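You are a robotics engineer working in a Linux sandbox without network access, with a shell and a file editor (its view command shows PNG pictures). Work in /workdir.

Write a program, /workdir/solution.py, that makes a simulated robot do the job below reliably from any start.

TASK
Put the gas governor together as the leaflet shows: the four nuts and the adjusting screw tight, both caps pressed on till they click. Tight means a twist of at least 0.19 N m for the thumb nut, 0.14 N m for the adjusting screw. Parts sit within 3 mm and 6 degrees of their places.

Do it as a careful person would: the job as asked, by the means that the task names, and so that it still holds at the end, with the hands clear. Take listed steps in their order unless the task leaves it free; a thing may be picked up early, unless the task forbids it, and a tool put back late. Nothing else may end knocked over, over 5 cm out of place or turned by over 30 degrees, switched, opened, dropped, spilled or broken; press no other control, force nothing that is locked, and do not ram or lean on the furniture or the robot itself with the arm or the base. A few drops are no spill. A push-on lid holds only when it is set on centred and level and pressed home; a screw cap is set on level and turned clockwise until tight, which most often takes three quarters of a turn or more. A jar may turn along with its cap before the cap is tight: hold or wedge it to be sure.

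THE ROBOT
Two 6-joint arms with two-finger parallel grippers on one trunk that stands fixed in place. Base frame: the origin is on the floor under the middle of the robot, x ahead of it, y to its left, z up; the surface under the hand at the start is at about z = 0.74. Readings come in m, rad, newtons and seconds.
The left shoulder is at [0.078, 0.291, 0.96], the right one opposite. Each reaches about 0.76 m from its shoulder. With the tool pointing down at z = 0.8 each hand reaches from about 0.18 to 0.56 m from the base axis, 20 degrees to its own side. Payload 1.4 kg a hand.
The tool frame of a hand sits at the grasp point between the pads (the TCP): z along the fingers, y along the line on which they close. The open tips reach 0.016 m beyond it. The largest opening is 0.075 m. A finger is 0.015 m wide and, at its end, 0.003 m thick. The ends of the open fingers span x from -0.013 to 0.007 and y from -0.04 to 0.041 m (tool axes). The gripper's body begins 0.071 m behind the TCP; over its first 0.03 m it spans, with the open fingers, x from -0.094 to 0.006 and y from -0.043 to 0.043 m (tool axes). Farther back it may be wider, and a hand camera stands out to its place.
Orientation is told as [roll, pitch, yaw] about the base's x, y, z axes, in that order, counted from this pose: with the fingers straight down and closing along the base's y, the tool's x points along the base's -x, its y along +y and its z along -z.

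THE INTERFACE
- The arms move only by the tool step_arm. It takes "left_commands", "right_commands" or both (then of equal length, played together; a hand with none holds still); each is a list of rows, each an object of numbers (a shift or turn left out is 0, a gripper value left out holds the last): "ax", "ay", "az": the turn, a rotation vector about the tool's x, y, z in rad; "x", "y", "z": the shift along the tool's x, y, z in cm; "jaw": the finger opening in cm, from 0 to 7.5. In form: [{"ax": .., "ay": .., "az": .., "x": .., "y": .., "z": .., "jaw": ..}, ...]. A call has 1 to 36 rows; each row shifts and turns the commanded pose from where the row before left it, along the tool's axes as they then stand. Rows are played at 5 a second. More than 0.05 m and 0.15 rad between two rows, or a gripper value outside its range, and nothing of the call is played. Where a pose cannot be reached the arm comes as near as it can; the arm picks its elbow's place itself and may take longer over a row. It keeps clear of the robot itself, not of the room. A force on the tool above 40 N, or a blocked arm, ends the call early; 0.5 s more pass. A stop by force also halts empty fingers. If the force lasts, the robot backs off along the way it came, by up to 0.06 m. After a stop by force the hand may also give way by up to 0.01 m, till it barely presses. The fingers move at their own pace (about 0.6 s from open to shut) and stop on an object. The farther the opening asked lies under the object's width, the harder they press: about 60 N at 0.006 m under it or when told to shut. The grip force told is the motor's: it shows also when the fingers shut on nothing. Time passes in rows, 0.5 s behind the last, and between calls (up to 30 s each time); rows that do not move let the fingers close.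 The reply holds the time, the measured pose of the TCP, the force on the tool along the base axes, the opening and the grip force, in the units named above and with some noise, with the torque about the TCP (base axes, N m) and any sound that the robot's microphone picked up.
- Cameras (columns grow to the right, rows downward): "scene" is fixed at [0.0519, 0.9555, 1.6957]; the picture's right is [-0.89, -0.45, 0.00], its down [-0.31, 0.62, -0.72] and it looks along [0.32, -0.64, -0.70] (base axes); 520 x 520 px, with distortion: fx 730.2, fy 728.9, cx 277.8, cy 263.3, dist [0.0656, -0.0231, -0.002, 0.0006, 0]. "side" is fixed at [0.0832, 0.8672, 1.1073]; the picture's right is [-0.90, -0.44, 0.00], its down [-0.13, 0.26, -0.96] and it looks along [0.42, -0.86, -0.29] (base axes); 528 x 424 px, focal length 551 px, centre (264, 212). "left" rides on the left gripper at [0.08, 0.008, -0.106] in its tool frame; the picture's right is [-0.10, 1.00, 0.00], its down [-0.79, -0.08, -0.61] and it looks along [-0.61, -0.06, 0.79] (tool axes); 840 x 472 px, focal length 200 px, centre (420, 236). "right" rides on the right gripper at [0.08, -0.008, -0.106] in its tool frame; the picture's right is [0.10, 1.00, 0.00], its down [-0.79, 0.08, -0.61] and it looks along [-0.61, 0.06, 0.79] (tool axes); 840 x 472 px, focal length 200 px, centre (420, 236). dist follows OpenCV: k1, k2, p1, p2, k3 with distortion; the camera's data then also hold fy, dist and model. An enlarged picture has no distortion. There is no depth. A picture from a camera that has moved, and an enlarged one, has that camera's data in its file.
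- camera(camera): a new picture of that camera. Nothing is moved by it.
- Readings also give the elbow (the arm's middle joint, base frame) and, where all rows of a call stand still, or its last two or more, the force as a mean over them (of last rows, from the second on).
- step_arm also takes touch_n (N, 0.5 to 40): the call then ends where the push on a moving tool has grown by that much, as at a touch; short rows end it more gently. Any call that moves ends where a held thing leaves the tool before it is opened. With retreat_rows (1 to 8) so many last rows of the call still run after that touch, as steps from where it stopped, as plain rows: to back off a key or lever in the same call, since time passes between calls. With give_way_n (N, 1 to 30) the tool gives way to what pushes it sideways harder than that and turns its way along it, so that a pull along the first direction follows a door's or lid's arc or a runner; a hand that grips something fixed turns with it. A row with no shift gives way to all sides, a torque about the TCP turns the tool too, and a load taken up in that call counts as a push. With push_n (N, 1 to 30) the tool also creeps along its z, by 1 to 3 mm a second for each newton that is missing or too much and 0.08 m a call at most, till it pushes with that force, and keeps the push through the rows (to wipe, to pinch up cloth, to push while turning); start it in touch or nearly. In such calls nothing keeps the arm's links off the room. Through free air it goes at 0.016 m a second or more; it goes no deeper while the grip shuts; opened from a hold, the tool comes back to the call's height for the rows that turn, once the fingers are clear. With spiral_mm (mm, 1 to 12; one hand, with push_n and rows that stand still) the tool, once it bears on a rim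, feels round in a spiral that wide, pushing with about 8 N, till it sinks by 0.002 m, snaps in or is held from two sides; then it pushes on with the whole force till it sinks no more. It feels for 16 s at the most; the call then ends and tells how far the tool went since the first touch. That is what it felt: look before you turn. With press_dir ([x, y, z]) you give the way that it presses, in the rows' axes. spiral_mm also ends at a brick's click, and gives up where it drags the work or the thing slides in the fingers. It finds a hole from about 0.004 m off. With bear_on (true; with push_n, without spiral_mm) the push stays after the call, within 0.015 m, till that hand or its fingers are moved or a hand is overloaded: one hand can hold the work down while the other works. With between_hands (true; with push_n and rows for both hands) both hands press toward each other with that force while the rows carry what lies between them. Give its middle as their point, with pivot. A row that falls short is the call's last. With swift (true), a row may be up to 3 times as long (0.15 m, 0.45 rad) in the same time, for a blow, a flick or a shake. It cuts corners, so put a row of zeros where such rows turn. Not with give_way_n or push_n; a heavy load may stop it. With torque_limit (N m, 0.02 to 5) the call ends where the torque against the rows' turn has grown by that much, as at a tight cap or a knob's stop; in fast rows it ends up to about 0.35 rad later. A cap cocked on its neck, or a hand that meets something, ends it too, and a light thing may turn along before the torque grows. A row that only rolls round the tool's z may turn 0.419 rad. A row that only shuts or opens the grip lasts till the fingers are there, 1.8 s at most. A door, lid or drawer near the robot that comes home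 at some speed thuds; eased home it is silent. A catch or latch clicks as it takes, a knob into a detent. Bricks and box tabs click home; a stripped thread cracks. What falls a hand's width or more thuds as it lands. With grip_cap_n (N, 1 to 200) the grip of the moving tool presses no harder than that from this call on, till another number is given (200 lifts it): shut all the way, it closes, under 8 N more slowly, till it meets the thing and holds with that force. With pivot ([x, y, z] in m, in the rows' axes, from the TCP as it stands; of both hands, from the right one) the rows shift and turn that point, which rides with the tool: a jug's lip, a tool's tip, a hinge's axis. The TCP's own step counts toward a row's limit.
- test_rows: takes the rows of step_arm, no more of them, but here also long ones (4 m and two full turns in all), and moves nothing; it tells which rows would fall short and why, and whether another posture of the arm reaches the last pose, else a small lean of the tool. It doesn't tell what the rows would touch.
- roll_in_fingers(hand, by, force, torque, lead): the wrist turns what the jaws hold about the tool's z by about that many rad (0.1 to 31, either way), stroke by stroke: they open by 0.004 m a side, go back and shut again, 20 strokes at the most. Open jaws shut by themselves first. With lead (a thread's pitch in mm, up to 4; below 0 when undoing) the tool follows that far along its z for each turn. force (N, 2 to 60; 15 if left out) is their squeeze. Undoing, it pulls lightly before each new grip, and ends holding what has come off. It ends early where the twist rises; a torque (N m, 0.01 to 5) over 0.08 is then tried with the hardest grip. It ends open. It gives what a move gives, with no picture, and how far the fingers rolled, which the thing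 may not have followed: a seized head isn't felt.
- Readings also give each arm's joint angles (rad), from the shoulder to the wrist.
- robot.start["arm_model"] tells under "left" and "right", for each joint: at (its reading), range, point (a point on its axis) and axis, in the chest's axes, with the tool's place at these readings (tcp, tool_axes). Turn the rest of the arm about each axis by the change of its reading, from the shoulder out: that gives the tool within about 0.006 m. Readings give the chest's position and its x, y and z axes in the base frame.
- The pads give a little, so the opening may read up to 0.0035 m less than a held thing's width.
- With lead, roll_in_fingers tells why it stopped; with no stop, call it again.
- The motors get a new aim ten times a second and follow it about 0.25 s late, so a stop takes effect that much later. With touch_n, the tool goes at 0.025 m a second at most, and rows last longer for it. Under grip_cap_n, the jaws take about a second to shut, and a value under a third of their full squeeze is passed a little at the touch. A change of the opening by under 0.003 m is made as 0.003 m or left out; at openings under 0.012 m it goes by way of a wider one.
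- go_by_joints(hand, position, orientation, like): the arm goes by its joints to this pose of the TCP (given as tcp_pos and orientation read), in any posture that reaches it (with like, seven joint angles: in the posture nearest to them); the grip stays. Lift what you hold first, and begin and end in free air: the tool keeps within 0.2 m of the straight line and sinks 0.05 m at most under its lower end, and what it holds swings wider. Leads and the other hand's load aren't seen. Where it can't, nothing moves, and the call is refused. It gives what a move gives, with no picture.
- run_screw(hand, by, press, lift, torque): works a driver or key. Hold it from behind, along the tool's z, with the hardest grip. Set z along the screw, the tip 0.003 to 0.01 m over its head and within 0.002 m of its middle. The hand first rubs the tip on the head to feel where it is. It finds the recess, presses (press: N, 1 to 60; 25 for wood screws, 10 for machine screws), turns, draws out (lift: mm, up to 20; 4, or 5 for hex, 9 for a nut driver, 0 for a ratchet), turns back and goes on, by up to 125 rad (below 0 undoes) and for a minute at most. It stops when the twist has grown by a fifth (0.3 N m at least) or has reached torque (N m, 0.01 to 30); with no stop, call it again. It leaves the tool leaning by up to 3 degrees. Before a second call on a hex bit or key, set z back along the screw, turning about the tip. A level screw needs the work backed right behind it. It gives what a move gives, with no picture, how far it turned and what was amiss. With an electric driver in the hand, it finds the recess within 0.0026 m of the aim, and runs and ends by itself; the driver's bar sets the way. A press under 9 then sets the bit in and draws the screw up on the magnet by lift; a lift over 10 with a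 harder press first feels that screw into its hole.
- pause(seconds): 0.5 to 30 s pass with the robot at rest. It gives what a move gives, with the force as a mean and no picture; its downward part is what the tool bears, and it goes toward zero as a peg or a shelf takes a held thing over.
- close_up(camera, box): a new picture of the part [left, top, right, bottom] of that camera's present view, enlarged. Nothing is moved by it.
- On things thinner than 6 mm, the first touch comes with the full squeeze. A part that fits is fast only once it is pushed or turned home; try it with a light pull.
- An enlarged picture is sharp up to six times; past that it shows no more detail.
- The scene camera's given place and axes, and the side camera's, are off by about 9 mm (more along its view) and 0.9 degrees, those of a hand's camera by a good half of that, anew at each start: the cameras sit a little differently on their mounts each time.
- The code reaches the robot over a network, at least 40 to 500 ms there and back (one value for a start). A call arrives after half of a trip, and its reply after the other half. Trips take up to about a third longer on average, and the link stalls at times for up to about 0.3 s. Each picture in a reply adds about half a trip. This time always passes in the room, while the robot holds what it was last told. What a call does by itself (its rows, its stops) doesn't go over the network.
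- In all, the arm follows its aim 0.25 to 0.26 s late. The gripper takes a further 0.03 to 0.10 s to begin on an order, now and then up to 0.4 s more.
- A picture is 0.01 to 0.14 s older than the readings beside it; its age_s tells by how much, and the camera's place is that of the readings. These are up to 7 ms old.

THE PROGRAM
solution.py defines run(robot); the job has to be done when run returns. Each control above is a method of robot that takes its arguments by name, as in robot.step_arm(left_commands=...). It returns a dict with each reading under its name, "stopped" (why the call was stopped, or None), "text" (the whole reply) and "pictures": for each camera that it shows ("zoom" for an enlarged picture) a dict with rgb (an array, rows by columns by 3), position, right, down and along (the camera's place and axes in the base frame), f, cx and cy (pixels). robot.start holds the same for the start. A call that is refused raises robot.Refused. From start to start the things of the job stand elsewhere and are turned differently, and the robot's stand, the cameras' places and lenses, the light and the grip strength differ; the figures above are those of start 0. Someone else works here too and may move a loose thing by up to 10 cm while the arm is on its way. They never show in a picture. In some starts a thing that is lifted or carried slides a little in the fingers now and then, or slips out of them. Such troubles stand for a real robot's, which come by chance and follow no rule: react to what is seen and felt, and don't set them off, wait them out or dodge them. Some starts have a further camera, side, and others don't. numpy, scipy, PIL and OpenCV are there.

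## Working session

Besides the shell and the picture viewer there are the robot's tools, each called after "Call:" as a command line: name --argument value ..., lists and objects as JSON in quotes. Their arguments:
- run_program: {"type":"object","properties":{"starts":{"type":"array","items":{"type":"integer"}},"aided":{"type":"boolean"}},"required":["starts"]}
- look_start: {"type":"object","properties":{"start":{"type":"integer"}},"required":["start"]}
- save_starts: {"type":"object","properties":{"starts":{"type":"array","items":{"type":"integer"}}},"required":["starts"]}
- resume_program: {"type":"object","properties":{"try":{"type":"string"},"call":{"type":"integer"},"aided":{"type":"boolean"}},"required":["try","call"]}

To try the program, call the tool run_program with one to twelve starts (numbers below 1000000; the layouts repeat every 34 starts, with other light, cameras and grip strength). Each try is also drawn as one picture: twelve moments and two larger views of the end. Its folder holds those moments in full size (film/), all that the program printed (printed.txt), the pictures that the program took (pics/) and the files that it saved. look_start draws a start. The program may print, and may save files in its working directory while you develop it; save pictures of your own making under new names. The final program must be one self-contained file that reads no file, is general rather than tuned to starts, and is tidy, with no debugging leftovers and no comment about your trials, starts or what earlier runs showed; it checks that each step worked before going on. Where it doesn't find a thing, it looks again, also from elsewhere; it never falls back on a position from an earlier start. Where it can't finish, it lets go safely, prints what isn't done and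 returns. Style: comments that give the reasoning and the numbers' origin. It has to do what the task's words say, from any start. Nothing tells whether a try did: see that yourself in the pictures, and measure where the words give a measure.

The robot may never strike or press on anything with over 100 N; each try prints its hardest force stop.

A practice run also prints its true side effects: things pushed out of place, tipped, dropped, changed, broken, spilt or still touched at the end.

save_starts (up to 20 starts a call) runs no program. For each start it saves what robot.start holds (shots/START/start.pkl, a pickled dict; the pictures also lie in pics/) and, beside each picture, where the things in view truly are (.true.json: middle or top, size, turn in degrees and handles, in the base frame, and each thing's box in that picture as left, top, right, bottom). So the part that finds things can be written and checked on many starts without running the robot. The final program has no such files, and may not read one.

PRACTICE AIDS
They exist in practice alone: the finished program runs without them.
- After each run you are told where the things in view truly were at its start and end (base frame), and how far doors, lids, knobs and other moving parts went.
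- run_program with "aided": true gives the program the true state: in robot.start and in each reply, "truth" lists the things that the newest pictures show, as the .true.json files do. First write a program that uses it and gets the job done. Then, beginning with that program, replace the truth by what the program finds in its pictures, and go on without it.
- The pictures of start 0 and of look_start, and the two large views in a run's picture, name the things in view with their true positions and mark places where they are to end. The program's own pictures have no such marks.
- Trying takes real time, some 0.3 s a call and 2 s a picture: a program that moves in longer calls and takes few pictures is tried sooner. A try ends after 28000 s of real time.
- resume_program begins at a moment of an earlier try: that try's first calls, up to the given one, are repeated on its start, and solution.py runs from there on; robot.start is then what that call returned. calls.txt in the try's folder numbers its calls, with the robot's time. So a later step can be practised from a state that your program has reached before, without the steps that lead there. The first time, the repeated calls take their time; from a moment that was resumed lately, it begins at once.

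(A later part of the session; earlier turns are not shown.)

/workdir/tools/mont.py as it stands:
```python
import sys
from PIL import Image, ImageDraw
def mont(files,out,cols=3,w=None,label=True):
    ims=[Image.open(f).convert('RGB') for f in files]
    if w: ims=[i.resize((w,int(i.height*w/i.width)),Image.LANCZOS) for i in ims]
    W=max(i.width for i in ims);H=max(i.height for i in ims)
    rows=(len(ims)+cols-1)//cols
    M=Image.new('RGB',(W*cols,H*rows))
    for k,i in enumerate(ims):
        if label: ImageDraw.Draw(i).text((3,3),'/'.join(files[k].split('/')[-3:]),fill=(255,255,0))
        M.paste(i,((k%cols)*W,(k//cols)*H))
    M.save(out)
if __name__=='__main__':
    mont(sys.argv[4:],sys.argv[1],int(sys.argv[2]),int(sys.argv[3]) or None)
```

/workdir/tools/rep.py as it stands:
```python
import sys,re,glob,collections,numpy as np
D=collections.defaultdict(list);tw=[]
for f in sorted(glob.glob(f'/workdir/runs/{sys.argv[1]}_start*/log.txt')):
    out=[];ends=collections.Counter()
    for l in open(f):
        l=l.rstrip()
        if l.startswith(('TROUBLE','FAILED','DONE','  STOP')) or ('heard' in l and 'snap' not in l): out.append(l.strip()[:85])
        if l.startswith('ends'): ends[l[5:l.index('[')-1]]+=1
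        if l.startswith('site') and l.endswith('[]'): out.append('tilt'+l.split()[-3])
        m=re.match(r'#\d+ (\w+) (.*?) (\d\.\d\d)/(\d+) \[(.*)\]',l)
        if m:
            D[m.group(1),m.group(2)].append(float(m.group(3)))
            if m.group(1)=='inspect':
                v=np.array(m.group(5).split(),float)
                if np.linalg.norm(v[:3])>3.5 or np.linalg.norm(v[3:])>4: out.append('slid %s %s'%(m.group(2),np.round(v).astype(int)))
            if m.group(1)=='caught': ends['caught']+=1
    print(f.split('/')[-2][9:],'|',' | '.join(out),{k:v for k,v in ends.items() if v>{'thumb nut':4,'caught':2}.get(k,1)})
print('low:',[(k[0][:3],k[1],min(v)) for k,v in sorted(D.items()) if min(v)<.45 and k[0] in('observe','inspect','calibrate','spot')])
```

```bash
cd /workdir; python3 tools/rep.py 048 | cut -c1-420; cat runs/048_start71/printed.txt; sed -n '/STEP cover/,$p' runs/048_start71/log.txt | grep -v "  sink\| lower " | cut -c1-150 | head -70
```

```text
68 | tilt0 | slid filter ring [0 0 4 0 0 0] | DONE 2230.0 real 1759 {}
70 | tilt0 | DONE 1790.6 real 1607 {}
71 | tilt0 | TROUBLE the cover does not go in 959.1 | FAILED StopIteration() 968.6 real 806 {'caught': 4, 'cover': 23}
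72 | TROUBLE the valve spindle is not where it was 386.8 | DONE 2436.4 real 1885 {}
74 | tilt0 | TROUBLE the thumb nut is not where it was 794.1 | DONE 2133.7 real 1799 {'filter ring': 5}
77 | tilt0 | slid spring [-2 -1  0  1 10 -1] | DONE 1985.0 real 1736 {'filter ring': 5}
80 | tilt48 | STOP t308 stopped in row 7 (left hand): the held thing left the tool; the commanded p | TROUBLE the body is not in the fingers 308.7 | tilt48 | STOP t387 stopped in row 6 (left hand): the held thing left the tool; the commanded p | TROUBLE the body is not in the fingers 388.1 | tilt48 | slid body [ 2  3  1 -2 -1 -1] | slid body [-2 -3  3  3 -5  1] | DONE 2050.2 real 1793 {}
82 | tilt30 | slid body [-1 -1  4  2 -3  0] | STOP t386 stopped in row 20 (left hand): the held thing left the tool; the commanded  | TROUBLE the diaphragm is not in the fingers 387.2 | STOP t1548 stopped in row 5 (left hand): the held thing left the tool; the commanded  | TROUBLE the thumb nut is not in the fingers 1549.5 | STOP t1866 stopped in row 5 (left hand): the held thing left the tool; the commanded  | TROUB
83 | slid cover [ 1  0  2  0  0 -8] | TROUBLE the thumb nut is not where it was 280.6 | tilt0 | TROUBLE the thumb nut is not where it was 749.1 | STOP t883 stopped in row 4 (right hand): the held thing left the tool; the commanded  | TROUBLE the cover is not in the fingers 884.4 | STOP t1520 stopped in row 4 (right hand): the held thing left the tool; the commanded | TROUBLE the thumb nut is not in the fingers 1521.0
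84 | tilt37 | STOP t301 stopped in row 33 (right hand): the held thing left the tool; the commanded | TROUBLE the body is not in the fingers 302.2 | tilt0 | tilt0 | TROUBLE the thumb nut is not where it was 450.1 | STOP t483 stopped in row 15 (right hand): the held thing left the tool; the commanded | TROUBLE the body is not in the fingers 484.1 | tilt12 | STOP t650 stopped in row 8 (right hand): the held thing left 
low: [('cal', 'right', 0.27), ('ins', 'body', 0.37), ('obs', 'body', 0.34), ('obs', 'thumb nut', 0.06), ('obs', 'valve spindle', 0.05), ('spo', 'body', 0.34)]
STEP cover 598.7
shift cover [478.64  11.88] [350.00 355.00] 0 0 left 22
#92 observe cover 0.79/389 [-0.35  0.35  2.61]
#93 observe cover 0.78/380 [-0.56 -1.42 -0.09]
t615 l shut p [473.52  13.84 794.88] F [0.40 1.20 0.70] w34.8 g58 
#94 inspect cover 0.75/339 [-0.25 -0.40  0.40  0.21 -0.51  0.21]
#95 inspect cover 0.70/339 [ 0.01 -0.01  0.09  0.01  0.03  0.02]
#96 observe cover 0.79/389 [-0.12  0.47 -0.90]
#97 observe cover 0.83/407 [ 1.52 -0.68  0.88]
#98 observe cover 0.83/399 [ 0.29  0.12 -0.04]
t648 l shut p [351.88 354.43 791.34] F [-0.30 -0.50 -0.20] w34.7 g58 
#99 inspect cover 0.79/344 [ 0.51  0.64  0.22 -0.27 -0.04  0.02]
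#100 inspect cover 0.78/344 [ 0.01 -0.04  0.04  0.03  0.03  0.08]
#101 observe body 0.63/602 [ 3.28 -0.95 -0.29]
#102 observe body 0.62/602 [ 0.48 -0.31  0.12]
#103 inspect cover 0.74/344 [ 0.04  0.00 -0.05 -0.01  0.05 -0.02]
ends cover [-0.30  0.16 21.67] [0 0]
ends cover [-0.19 -0.00 21.82] [0.80 0.00]
ends cover [-0.69  1.06 21.97] [0.25 0.76]
ends cover [-0.72 -0.06 21.54] [-0.65  0.47]
ends cover [-0.82 -0.37 21.67] [-0.65 -0.47]
ends cover [-0.32 -0.89 22.00] [ 0.25 -0.76]
#104 inspect cover 0.77/341 [-0.25  0.00 -0.03  0.04 -0.20  1.66]
#105 observe body 0.57/600 [-0.65 -0.20  0.65]
#106 inspect cover 0.77/342 [ 0.01  0.01 -0.03  0.00  0.03  0.04]
ends cover [-0.33  0.03 21.30] [0 0]
ends cover [ 0.99 -0.05 21.30] [1.50 0.00]
ends cover [ 0.62  1.21 21.11] [1.06 1.06]
ends cover [-0.08  1.84 21.31] [0.00 1.50]
ends cover [-0.81  0.87 21.24] [-1.06  1.06]
ends cover [-1.02  0.54 21.10] [-1.50  0.00]
ends cover [-1.35 -0.86 21.13] [-1.06 -1.06]
ends cover [-1.15 -1.18 21.18] [-0.00 -1.50]
ends cover [ 0.38 -0.78 21.40] [ 1.06 -1.06]
#107 inspect cover 0.79/342 [-0.32 -0.05 -0.07  0.06 -0.37  0.51]
#108 observe body 0.58/599 [-0.70  0.13 -0.09]
#109 inspect cover 0.78/342 [ 0.02 -0.01 -0.02  0.02  0.01  0.05]
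ends cover [-0.27  0.56 21.31] [0 0]
ends cover [ 0.75  1.19 21.25] [0.97 0.53]
ends cover [ 0.46  1.53 21.40] [0.19 1.08]
ends cover [-0.47  1.08 21.29] [-0.73  0.82]
ends cover [-0.79  0.13 21.06] [-1.10 -0.06]
ends cover [-1.41 -0.83 21.17] [-0.64 -0.89]
ends cover [-0.31 -1.16 21.49] [ 0.30 -1.06]
ends cover [ 0.20 -1.03 21.22] [ 1.01 -0.43]
TROUBLE the cover does not go in 959.1
#110 caught cover 0.53/92 [-3.74  1.73 58.51 15.23]
#111 caught cover 0.71/80 [-1.16  0.50 60.56 14.11]
FAILED StopIteration() 968.6 real 806
Traceback (most recent call last):
  File "solution.py", line 2072, in run
    try: H.assemble();say('DONE',H.link.reply['time_s'],'real',round(_time.time()-t0))
         ~~~~~~~~~~^^
  File "solution.py", line 1957, in assemble
    self.search_governor(step)
    ~~~~~~~~~~~~~~~~~~~~^^^^^^
  File "solution.py", line 1798, in search_governor
    part = next(thing for thing in self.bench.missing() if thing.name == step.name)
StopIteration

#112 inspect cover 0.77/343 [-0.44 -0.10  0.04  0.12 -0.44  0.25]
#113 observe cover 0.83/405 [0.10 0.95 0.21]
```

```bash
cd /workdir; grep -n "TRUE" runs/048_start71/log.txt | cut -c1-140; python3 tools/mont.py /tmp/m.png 2 840 runs/048_start71/dbg/102.jpg runs/048_start71/dbg/103.jpg runs/048_start71/dbg/105.jpg runs/048_start71/dbg/106.jpg runs/048_start71/dbg/108.jpg runs/048_start71/dbg/109.jpg
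```

```text
65:TRUE filter ring [ 0.00  0.00 12.00] seat 12 tilt 0 rel -14 body [339.00 171.00] -24.0
105:TRUE valve spindle [-1.00 -0.00 12.00] seat 12 tilt 0 rel -94 body [339.00 171.00] -24.0
132:TRUE diaphragm [ 3.00  6.00 70.00] seat 46 tilt 0 rel 0 body [339.00 171.00] -24.0
135:TRUE diaphragm [ 2.00  6.00 70.00] seat 46 tilt 0 rel 0 body [339.00 171.00] -24.0
136:TRUE diaphragm [ 0.00  0.00 46.00] seat 46 tilt 0 rel -1 body [339.00 171.00] -24.0
142:TRUE diaphragm [ 0.00  0.00 46.00] seat 46 tilt 0 rel -1 body [339.00 171.00] -24.0
168:TRUE spring [ 0.00  0.00 60.00] seat 60 tilt 0 rel 157 body [339.00 171.00] -24.0
192:TRUE spring button [ 0.00  0.00 93.00] seat 93 tilt 0 rel -17 body [339.00 171.00] -24.0
```

View /tmp/m.png

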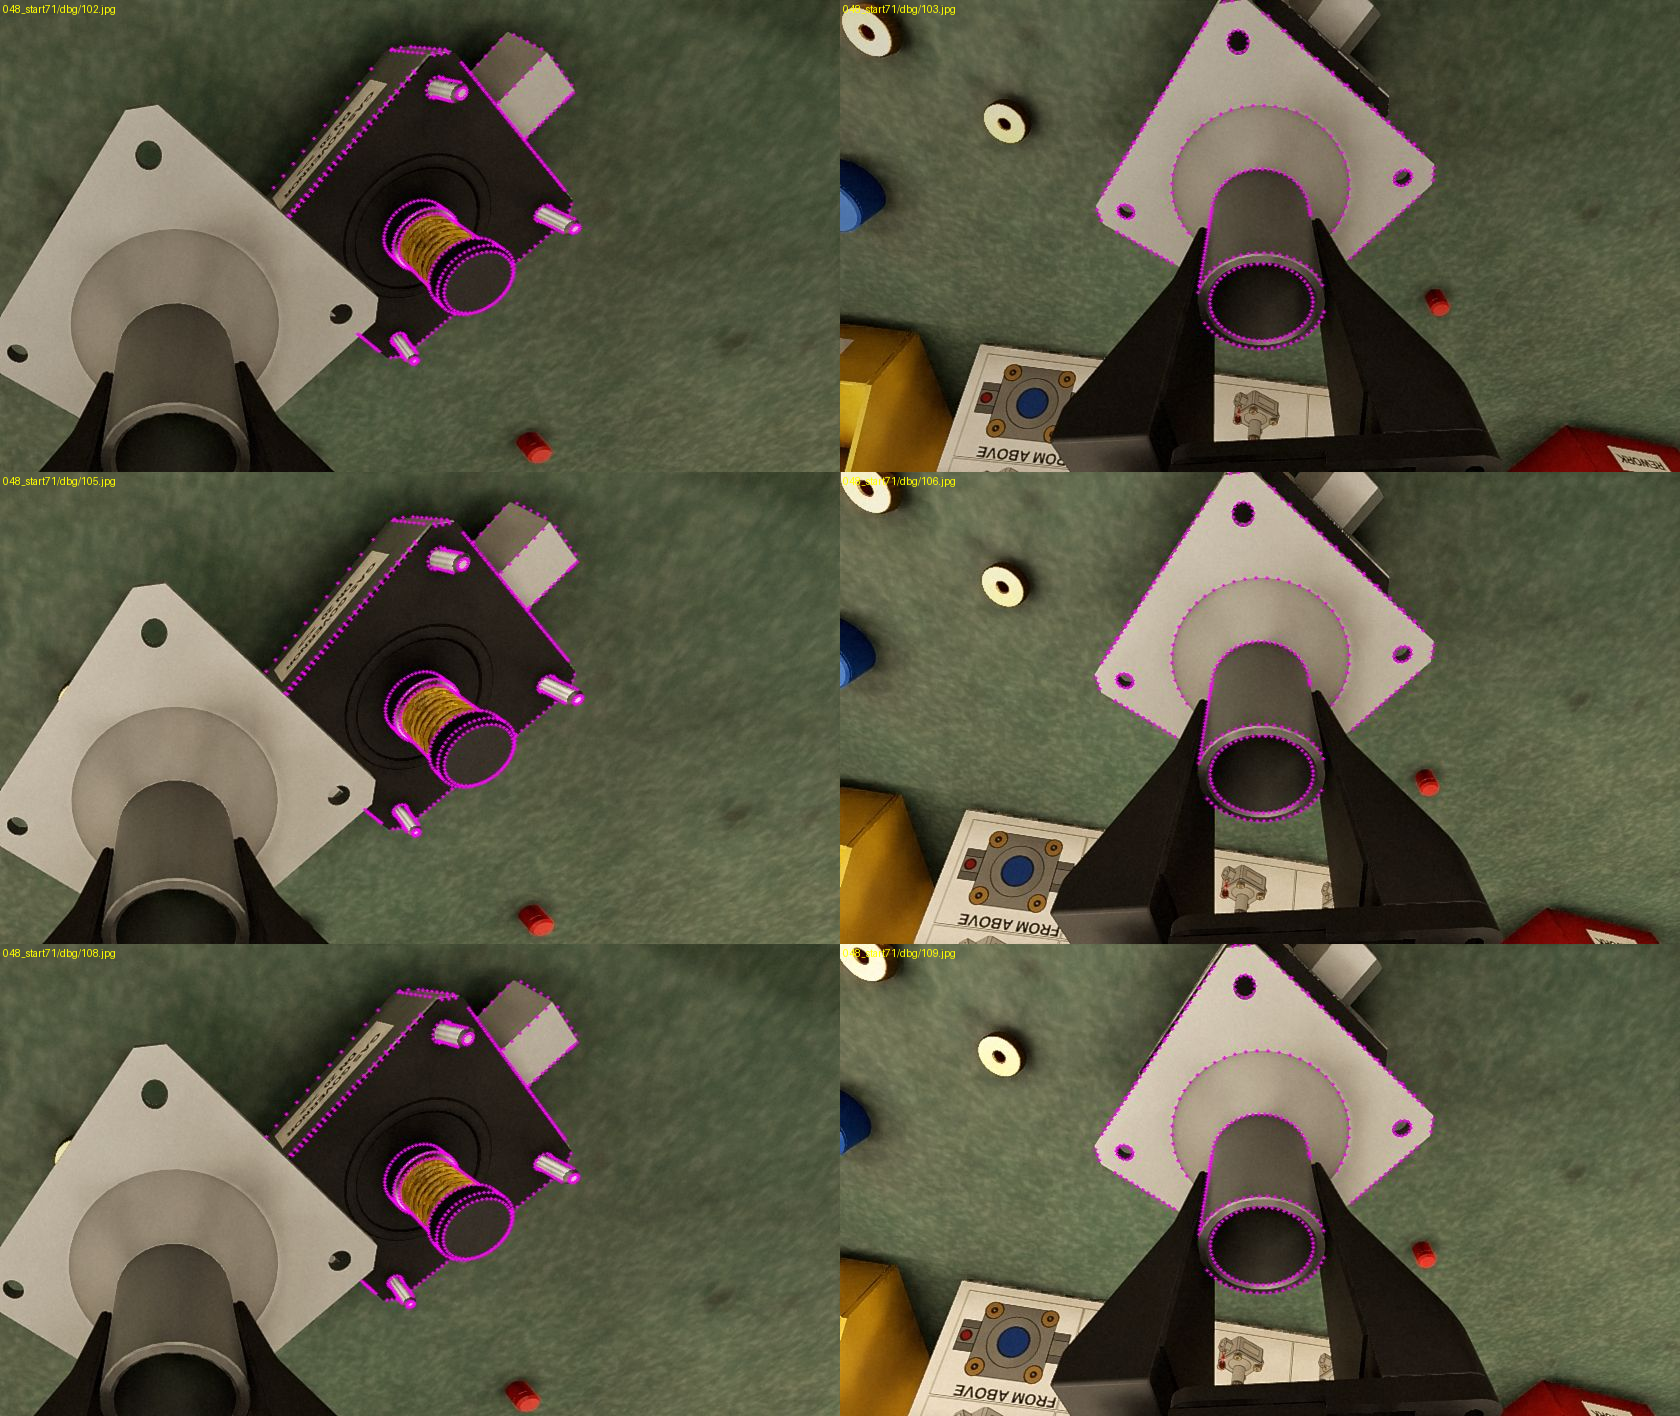

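```bash
cd /workdir; ls; wc -l src/*; cat src/80_assembly.py
```

```text
dev
pics
runs
shots
solution.py
src
start0
tools
view
   103 src/10_geometry.py
   235 src/20_shapes.py
   191 src/30_fitting.py
   249 src/40_arm.py
   172 src/50_bench.py
   365 src/60_handling.py
   188 src/70_survey.py
   496 src/80_assembly.py
  1999 total


# ---------------------------------------------------------------- putting it together

class Step:
    """A part and its place in the governor. Heights are those of its foot, in the body's frame: `entry`
    where it could first touch, `rest` where it is let go, `seat` where it ends."""

    def __init__(self, name, entry, rest, seat, at=(0, 0), turns=0, tips=None, twist=0.0):
        self.name, self.shape, self.width = name, SHAPES[name], HOLDS[name][0]
        self.entry, self.rest, self.seat, self.at = entry, rest, seat, at
        self.thread, self.twist = 2 * math.pi * turns, twist  # the turn till it seats, and the twist to end with
        self.tips = tips or rest + HOLDS[name][1]  # how low the fingertips get
        self.headings = 32 if name == RUBBER else 10 if turns else 2  # the hand's choice, 3 degrees apart
        self.placed = False
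        self.turned = 0.0

    @property
    def height(self):
        """Where the placed part should be by now."""
        return np.interp(self.turned, [0, self.thread], [self.rest, self.seat]) if self.thread else self.seat


def leaflet():
    """The steps in the leaflet's order; the nuts go crosswise, so that the diaphragm is clamped evenly.
    The twists are the task's plus 0.11 N m, twice the friction in the wrist's reading."""
    return [Step('filter ring', 38, 23, 12),  # the fingers do not fit into the bore; it drops the last bit
            Step('valve spindle', 45, 12, 12), Step('diaphragm', 70, 70, 46), Step('spring', 65.5, 60, 60),
            Step('spring button', 98, 93, 93), Step('cover', 108, 48, 48),
            *[Step('thumb nut', 70, 60, 54, STUDS[k], turns=6, tips=59.5, twist=0.30) for k in (0, 2, 1, 3)],
            Step('adjusting screw', 118.5, 113, 108, turns=3, tips=125.5, twist=0.25),
            Step('test point cap', 54, 46, 43, NIPPLE), Step('dust cap', 133, 114, 111)]


# The tightest fits leave 0.6 mm of play, and the pictures may be off by as much or twice that. These are
# the sideways aims of three rounds, each after a fresh look.
PECKS = [[(0, 0)] + [radius * about_z(start + k * 2 * math.pi / n)[:2, 0] for k in range(n)]
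         for radius, start, n in ((0.8, 0, 5), (1.5, 0, 8), (1.1, 0.5, 7))]


def sides(swing):
    """The middle of a run of headings, and one to either side."""
    return [swing[k * len(swing) // 4] for k in (2, 1, 3)]


class Assembler(Surveyor):
    def __init__(self, robot):
        super().__init__(robot)
        self.steps = leaflet()  # those still to do
        self.built = self.bench.body.shape  # the governor as the finished steps left it

    # where to work

    def hand_at(self, step, heading, tips, site=None):
        return Pose((site or self.bench.body.pose) @ [*step.at, tips + Gripper.TIP], pointing_down(heading))

    def hover(self, arm, step, heading):
        return arm.drawn_in(self.hand_at(step, heading, step.rest + step.shape.height + 14))

    def swing(self, arm, step, site=None):
        """The longest run of headings, clockwise, at which this hand has room for a step."""
        site = site or self.bench.body.pose
        # Off the middle, the hand's back has to miss the cover's tube.
        things = [Thing('cover', site.raised(48))] if any(step.at) else []
        longest = run = []
        for heading in arm.bearing(site.t) + np.radians(np.arange(126, -127, -3)):
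            pose = self.hand_at(step, heading, step.tips, site)
            run = run + [heading] if self.room(arm, pose, step.width + 8, step.entry - step.rest + 10, things) > 3.5 else []
            longest = max(longest, run, key=len)
        return longest

    def workers(self, step):
        """The arms that can do a step, each with its swing. A cramped one is left out if the other is not."""
        swings = {arm: self.swing(arm, step) for arm in self.arms}
        most = max(map(len, swings.values()))
        if most <= step.headings / 2:
            raise Trouble(f'no hand has room to fit the {step.name}')
        least = max(min(step.headings, most - 1), 0.4 * most if any(step.at) else 0)
        return {arm: swing for arm, swing in swings.items() if len(swing) > least}

    def suits(self, site, spare):
        """Whether all steps can be done there, with `spare` more headings than they should have."""
        return all(any(len(self.swing(arm, step, site)) > step.headings + spare for arm in self.arms)
                   for step in reversed(self.steps))

    def sites(self):
        """Likely poses for the governor, each with the things that stand in the way. Those that take
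        the fewest things moved or passed from arm to arm come first."""
        body, bench = self.bench.body, self.bench
        parts = bench.others(body)
        places = np.array([part.pose.t[:2] for part in parts]).reshape(-1, 2)
        radii = np.array([part.shape.radius for part in parts])
        found = []
        for spot in np.mgrid[300:460:12, -500:501:12].reshape(2, -1).T.astype(float):
            near = [arm for arm in self.arms if arm.distance(spot) < 435]
            if bench.on_mat[Plan.cells(spot)] < 85 or bench.unblocked[Plan.cells(spot)] < 165:
                continue
            far = np.all([np.linalg.norm(places - arm.base, axis=1) > 470 for arm in near], 0)
            # An arm cannot turn a nut that points straight at it. So a side faces the arm that works
            # alone, or the middle between the two; the nipple faces neither.
            facings = [arm.bearing(spot) for arm in near if 300 < arm.distance(spot) < 395] + [0.0] * (len(near) > 1)
            for yaw in [facing + k * math.pi / 2 for facing in facings for k in (0, 1, -1)]:
                posts = Thing('body', standing(spot, yaw)).posts
                if (standing(spot, yaw) @ np.insert(STUDS, 2, 0, 1))[:, 0].min() < BEAM + 95:
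                    continue
                gaps = (np.linalg.norm(places[:, None] - posts[:, :2], axis=2) - posts[:, 2]).min(1) - radii
                cost = ((far | (gaps < 24)).sum() + np.clip(45 - gaps, 0, 21).sum() / 60
                        + np.linalg.norm(spot - body.pose.t[:2]) / 300)
                found.append((cost, standing(spot, yaw), [part for part, gap in zip(parts, gaps) if gap < 24]))
        return [site[1:] for site in sorted(found, key=lambda site: site[0])]

    def arrange(self):
        """Takes one step toward a better site: moves a part out of its way, or else the body onto it.
        Returns whether there was any such step."""
        body = self.bench.body
        grasps = self.grasps(body, self.arms, TILTS, self.bench.others(body), 0.0)[:40]
        fast = set()  # parts for which no other place was found
        for site, in_the_way in self.sites():
            things = self.bench.others(body, *in_the_way)
            grasp = next((grasp for grasp in grasps if fast.isdisjoint(in_the_way)
                          and self.room(grasp.arm, grasp.pose(site), grasp.width + 8, grasp.rise, things) > 7), None)
            if grasp and self.suits(site, 4):
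                say('site', site.t, round(math.degrees(site.yaw)), grasp.arm.name, round(math.degrees(grasp.tilt)), round(grasp.width), [t.name for t in in_the_way])  #DBG
                if not in_the_way:
                    self.pick(grasp)
                    self.set_down(grasp.arm, site)
                    return True
                with self.keeping_free(Thing('body', site)):
                    if self.shift(in_the_way[0], [min(self.arms, key=lambda arm: arm.distance(site.t))], False):
                        return True
                fast.add(in_the_way[0])
        return self.shift(body, self.arms, True) or self.free(body)

    # setting parts in

    def note(self, step, placed):
        step.placed = placed
        self.bench.body.shape = self.built.plus(step.shape, (*step.at, step.height)) if placed else self.built

    def set_in(self, arm, step, heading):
        """Lowers the held part to where it rests in the governor, and lets go."""
        body, grasp = self.bench.body, arm.grasp

        def tool(height):
            yaw = heading - heading_of(grasp.grip.inv())
            if step.shape.symmetry:
                yaw += wrap(body.pose.yaw - yaw, step.shape.symmetry)
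            return grasp.pose(Pose(body.pose @ [*step.at, height], about_z(yaw)))

        # A square part hides the governor, which is then measured from 110 mm to the side.
        aside = np.zeros(3)
        if step.shape.symmetry:
            aside = max((110 * side * tool(0).R[:, 1] for side in (1, -1)),
                        key=lambda shift: min(arm.margin(tool(step.entry + 8).moved(shift)), 0.1) + shift[0] / 5000)
        for misses in PECKS:
            self.travel(arm, self.above(arm, tool(step.entry + 8).moved(aside)))
            self.inspect(arm)
            for _ in range(4):  # each fit is held back a little by the last height
                if self.observe(arm, body) < (1 if step.shape.symmetry else 5):
                    break
            self.travel(arm, tool(step.entry + 10))
            self.inspect(arm)
            if step.name == RUBBER:
                return self.lay_on_studs(arm, step, tool(step.rest))
            for _ in range(3):
                arm.settle(tool(step.entry + 7), 0.7)
                if step.shape.symmetry or self.observe(arm, body, 6) < 0.7:
                    break
            if self.peck(arm, step, tool(step.rest), misses):
                self.note(step, True)
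                return self.release(arm, 3)
            self.move(arm, tool(step.entry + 10), stride=4)
        raise Trouble(f'the {step.name} does not go in')

    def sink(self, arm, pose):
        """Goes straight down toward a pose in calls of 2 mm, each of which makes up for the joints' sideways
        lag so far. Three that get nowhere mean a touch of about 5 N. Returns how high above it the tool ends."""
        heights = [arm.pose.t[2] - pose.t[2]]
        while heights[-1] > 0.7 and (len(heights) < 5 or heights[-4] - heights[-1] > 1.5):
            arm.line(pose.raised(heights[-1] - 2), touch_n=5)
            heights.append(arm.pose.t[2] - pose.t[2])
            say('  sink', arm.pose.t - pose.t, arm.reading('wrist_force'), (arm.link.reply['stopped'] or '')[:0] + '!' * bool(arm.link.reply['stopped']))  #DBG
        return heights[-1]

    def peck(self, arm, step, goal, misses):
        """Tries to sink the held part to its rest, aiming off by each of `misses` in turn and lifting it
        in between. Heights are known to 3 mm; a part that is caught stays higher by the depth of its fit."""
        for miss in misses:
            aim = goal.moved([*miss, 0])
            arm.settle(aim.raised(arm.pose.t[2] - goal.t[2] + (4 if any(miss) else 0)))
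            high = self.sink(arm, aim.raised(-2)) - 2
            say('ends', step.name, arm.pose.t - goal.t, np.array(miss))  #DBG
            self.feel(arm)
            if high < min(0.6 * (step.entry - step.rest), 6):
                return True
        return False

    def lay_on_studs(self, arm, step, pose):
        """Even the lightest grip narrows the diaphragm too much for the studs. So it is laid on their tips,
        4 mm off, and then slid on."""
        heading = heading_of(pose)
        start = pose.moved(4 * about_z(heading)[:, 0])
        arm.settle(start.raised(4))
        self.feel(arm)
        self.sink(arm, start.raised(-1))
        part, arm.grasp = arm.held, None
        part.pose = self.bench.body.pose.raised(STUD_TOP)
        self.bench.things.append(part)
        # Let go all at once, it would still be narrow enough to tip.
        arm.play([arm.opening + 3.2] + [arm.read] * 4 + [step.width + 12])
        check(self, step)  #DBG
        for _ in range(4):
            self.move(arm, self.hand_at(step, heading_of(arm.pose), step.rest + 30), stride=8)
            arm.settle(self.hover(arm, step, heading), 1.5)
            self.observe(arm, self.bench.body, 6)
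            fit = self.sight_square(arm, step, [Pose([0, 0, STUD_TOP])], 0.01)
            if fit.support < 0.45:
                break
            self.slide_on(arm, step, heading, fit.pose.t - self.bench.body.pose.t)
        self.bench.things.remove(part)
        self.note(step, True)

    def slide_on(self, arm, step, heading, offset):
        """The flat pads push the diaphragm's hub only the way they close. They first centre it sideways, and
        after a quarter turn take it past the middle, where its four holes meet the studs together."""
        ahead, left, _ = about_z(heading).T
        along = offset @ ahead
        cage = self.hand_at(step, heading, step.rest + 8)
        # The rubber and the arm give by 1 mm before it slides.
        arm.settle(cage.moved(along * ahead - np.clip(offset @ left / 2, -1, 1) * left), stride=6)
        arm.play([step.width + 0.5, arm.read, step.width + 12], grip_cap_n=10)
        check(self, step)  #DBG
        cage = self.hand_at(step, heading - math.pi / 2, step.rest + 8)
        arm.settle(cage.moved(along * ahead), 0.8)
        arm.jaws(step.width + 3)
        arm.settle(cage.moved(-math.copysign(6, along) * ahead), 1.2, stride=1.2)
        arm.jaws(step.width + 12)
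        check(self, step)  #DBG

    def press(self, arm, step, heading, force):
        """Pushes on the middle of a part's top with the shut fingertips. Returns how high over its seat
        that leaves it. The arm gives by up to 1 mm for each newton, so it is sent that much deeper."""
        top, deeper = step.shape.height, 2 + force
        arm.jaws(0, grip_cap_n=10)
        arm.settle(self.hand_at(step, heading, step.rest + top + 6), 0.7)
        high = self.lower(arm, self.hand_at(step, heading, step.seat + top - deeper), force) - deeper
        say('pressed', step.name, force, round(high, 1))  #DBG
        self.move(arm, self.hover(arm, step, heading), stride=12)
        arm.jaws(step.width + 8)
        return high

    # checking

    def sight(self, arm, step):
        """The best fit of a placed part, at any height from its seat to where it enters."""
        body, shape = self.bench.body, step.shape
        self.observe(arm, body, 10)
        view = arm.look(body.pose @ [*step.at, step.seat + shape.height / 2], shape.size + 12)
        others = [(self.built, body.pose)]
        fits = [refine(view, shape, body.pose @ Pose([*step.at, height]), [0.8, 0.8, 3, 0.05, 0.05, 0.02], others,
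                       reach=1.2) for height in np.arange(step.seat, step.entry + 2, 2.0)]
        fit = max(fits, key=lambda fit: fit.support * (fit.shown > 20))
        log('sight', step.name, fit, np.r_[(body.pose.inv() @ fit.pose).t, step.height, math.degrees(fit.pose.lean)], view, [(shape, fit.pose, others)])  #DBG
        return fit

    def sight_square(self, arm, step, poses, doubt):
        """The best fit of a square part near these poses in the body's frame; it may lean by `doubt` more."""
        body, shape = self.bench.body, step.shape
        view = arm.look(body.pose @ [0, 0, STUD_TOP], shape.size + 15)
        sigmas = [4, 4, 40 * doubt, doubt, doubt, 0.1]
        fit = max((locate(view, shape, body.pose @ pose, 15, sigmas, yaws=shape.yaws(0.15), level=True)
                   for pose in poses), key=lambda fit: fit.support)
        log('caught', step.name, fit, np.r_[(body.pose.inv() @ fit.pose).t, math.degrees(fit.pose.lean)], view, [(shape, fit.pose)])  #DBG
        return fit

    def seated(self, step, pose):
        pose = self.bench.body.pose.inv() @ pose
        return pose.t[2] < step.height + 3.5 and pose.lean < 0.1

    def search_governor(self, step):
        """Looks from three sides for a missing part that may be caught on the governor, or even in its place."""
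        arm, swing = max(self.workers(step).items(), key=lambda worker: len(worker[1]))
        # A square part lies on its seat, on the studs' tips, or on both: 24 mm over 88 mm is 0.27 rad.
        poses = [Pose([0, 0, step.seat]), Pose([0, 0, STUD_TOP])] + [
            Pose([0, 0, (step.seat + STUD_TOP) / 2], rotation(about_z(k * math.pi / 4) @ [0.27, 0, 0]))
            for k in range(8)]
        fits = []
        for heading in sides(swing):
            self.travel(arm, self.above(arm, self.hand_at(step, heading, step.entry + step.shape.height + 14)), 75)
            fits.append(self.sight_square(arm, step, poses, 0.06) if step.shape.symmetry else self.sight(arm, step))
            if fits[-1].support > 0.55:
                break
        fit = max(fits, key=lambda fit: fit.support)
        if fit.support > 0.45:
            part = next(thing for thing in self.bench.missing() if thing.name == step.name)
            part.pose = fit.pose
            if self.seated(step, fit.pose):
                self.bench.things.remove(part)
                self.note(step, True)

    def misplaced(self, arm, step, swing):
        """Looks at a placed part, from up to three sides. Returns its pose if no picture shows it where
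        it should be and one shows it higher; if it shows in none, what the fingers felt stands."""
        check(self, step)  #DBG
        wrong = None
        for heading in [None] + sides(swing)[1:]:
            if heading is not None:
                self.move(arm, self.hover(arm, step, heading))
            fit = self.sight(arm, step)
            if fit.support > 0.35:
                if self.seated(step, fit.pose):
                    return None
                wrong = fit.pose
        return wrong

    def take_back(self, step, pose):
        """Makes a badly placed part a loose thing again, so that the step starts over. With no pose, it is
        looked for."""
        self.note(step, False)
        self.bench.things.append(Thing(step.name, pose))
        raise Trouble(f'the {step.name} does not sit right')

    # threads

    def turn(self, arm, rows, **options):
        reply = arm.play(rows, **options)
        if reply['stopped']:
            raise Trouble('the hand was stopped while it turned')
        return reply[f'{arm.name}_moment'][2]

    def reach_for(self, arm, step, heading):
        """Brings the open fingers round a nut or the screw, wherever the turning has left the governor."""
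        self.note(step, True)
        self.observe(arm, self.bench.body, 6)
        if arm.settle(self.hand_at(step, heading, step.tips), 0.7, stride=6)['stopped']:
            raise Trouble(f'the fingers were stopped on their way to the {step.name}')

    def run_down(self, arm, step, swing):
        """Spins a nut or the screw down, as many turns as its thread is long. The grip is so light that
        the pads slip before the governor does."""
        arm.jaws(step.width + 8, grip_cap_n=18)
        while step.turned < step.thread:
            self.reach_for(arm, step, swing[0])
            rows, start, turned = [], step.turned, step.turned
            while turned < min(step.thread, start + 12):
                angle = min(swing[0] - swing[-1], step.thread - turned + 0.1)
                path = [arm.as_read(self.hand_at(step, heading, step.tips))
                        for heading in np.linspace(swing[0], swing[0] - angle, math.ceil(angle / 0.4) + 1)]
                # The arm lags by a row, so each way ends with a row that stands still.
                stroke = [step.width - 2.5, *path[1:], path[-1], step.width + 8, *path[-2::-1], path[0]]
                if len(rows + stroke) > 36:
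                    self.turn(arm, rows, swift=True)
                    rows, step.turned = [], turned
                rows += stroke
                turned += angle - 0.035  # less the wrist's play
            self.turn(arm, rows, swift=True)
            step.turned = turned

    def tighten(self, arm, step, swing):
        """Turns on in steps of 0.1 rad with the hardest grip until the wrist feels the twist, for a turn at
        most. The hand aims 8 mm low, which presses the governor onto the mat so that it does not turn along."""
        headings = np.arange(swing[0], max(swing[-1], swing[0] - 1.6) - 0.01, -0.1)
        for _ in range(math.ceil(7 / (headings[0] - headings[-1]))):
            self.reach_for(arm, step, swing[0])
            arm.jaws(0, grip_cap_n=200)
            if abs(arm.opening - step.width) > 4:
                raise Trouble(f'the {step.name} is not between the fingers')
            path = [arm.as_read(self.hand_at(step, heading, step.tips - 8)) for heading in headings]
            self.turn(arm, [path[0]] * 4)
            twists = [0.0]
            for before, after in zip(path, path[1:]):
                twists.append(self.turn(arm, [after] * 4, origin=before))
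                # The reading has 0.05 N m of noise, so the one before has to bear it out, unless it is far over.
                tight = twists[-1] > step.twist + (0 if twists[-2] > step.twist - 0.1 else 0.1)
                if tight:
                    break
            say('twists', np.array(twists))  #DBG
            arm.play([after.raised(8)] * 3, opening=step.width + 8, origin=after)
            if tight:
                return True
        return False

    def screw_down(self, arm, step, swing):
        self.move(arm, self.hover(arm, step, swing[0]))
        try:
            self.run_down(arm, step, swing)
            check(self, step)  #DBG
            tight = self.tighten(arm, step, swing)
        finally:
            arm.jaws(step.width + 8)
        self.move(arm, self.hover(arm, step, heading_of(arm.pose)), stride=8)
        if not tight:
            step.turned = step.thread / 2
            raise Trouble(f'the {step.name} does not get tight')
        if self.misplaced(arm, step, swing):
            raise Trouble(f'the {step.name} jams before it is down')

    # the job

    def parts_for(self, step):
        return [thing for thing in self.bench.others() if thing.name == step.name]

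    def ready(self, step):
        return bool(self.bench.body.pose and (step.placed or self.parts_for(step)))

    def do(self, step):
        swings = self.workers(step)
        if step.placed:
            arm = max(swings, key=lambda arm: len(swings[arm]))
        else:
            part = min(self.parts_for(step), key=lambda part: min(arm.distance(part.pose.t) for arm in swings))
            arm = self.fetch(part, list(swings))
        swing = swings[arm]
        heading = sides(swing)[0]
        if step.placed:
            self.travel(arm, self.above(arm, self.hover(arm, step, heading)), step.width + 8)
            self.observe(arm, self.bench.body)
            self.move(arm, self.hover(arm, step, heading))
        else:
            self.link.heard = ''
            self.set_in(arm, step, heading + (math.pi / 4 if step.name == RUBBER else 0))
        if step.name == RUBBER:
            # Caught on the studs, its hub stays 11 mm high or more; without it, the spindle is 9.5 mm lower.
            high = self.press(arm, step, heading, 5)
            if not -4.5 < high < 5.5:
                self.take_back(step, None)
        if step.name.endswith('cap'):
            for force in (10, 16, 24):
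                self.press(arm, step, heading, force)
                if 'snap' in self.link.heard:
                    break
            else:
                self.take_back(step, self.sight(arm, step).pose)
        wrong = not step.turned and self.misplaced(arm, step, swing)
        if wrong:
            self.take_back(step, wrong)
        if step.thread:
            self.screw_down(arm, step, swing)
        self.note(step, True)
        self.built = self.bench.body.shape

    def assemble(self):
        """Works through the steps. After trouble it takes stock and tries again, five times for each step."""
        self.calibrate()
        troubles = 0
        while self.steps:
            step = self.steps[0]
            try:
                for swerve in (0, 0.2, -0.2) if troubles or not self.ready(step) else ():
                    if self.bench.missing():
                        self.survey(swerve)
                        check_survey(self)  #DBG
                    if self.bench.body.pose and not self.ready(step) and troubles:
                        self.search_governor(step)
                self.empty_hands()
                if not self.ready(step):
                    troubles = math.inf
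                    raise Trouble('not found: ' + ', '.join(thing.name for thing in self.bench.missing()))
                dump(self)  #DBG
                # Only the bare body can be lifted.
                for _ in range(10 if self.bench.body.shape is SHAPES['body'] else 0):
                    if self.suits(self.bench.body.pose, 2) or not self.arrange():
                        break
                    dump(self)  #DBG
                say('STEP', step.name, self.link.reply['time_s'])  #DBG
                self.do(step)
                self.steps, troubles = self.steps[1:], 0
            except Trouble as trouble:
                say('TROUBLE', trouble, self.link.reply['time_s'])  #DBG
                troubles += 1
                if troubles > 5:
                    raise

    def leave(self):
        """Stands whatever is still in the fingers on the bench, and takes both hands clear."""
        for _ in range(3):
            try:
                self.empty_hands()
                for arm in sorted(self.arms, key=lambda arm: arm is not self.active):
                    self.park(arm)
                return
            except Trouble as trouble:
                print(f'While clearing the hands: {trouble}.')


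def run(robot):
    assembler = Assembler(robot)
    try:
        assembler.assemble()
    except Trouble as trouble:
        print(f'Stopped: {trouble}.')
    except (ValueError, IndexError, np.linalg.LinAlgError, cv2.error) as error:
        print(f'Stopped by a picture or reading that made no sense: {error}.')
    assembler.leave()
    left = ', '.join(step.name for step in assembler.steps)
    print(f'Not done: {left}.' if left else 'The governor is put together.')
```

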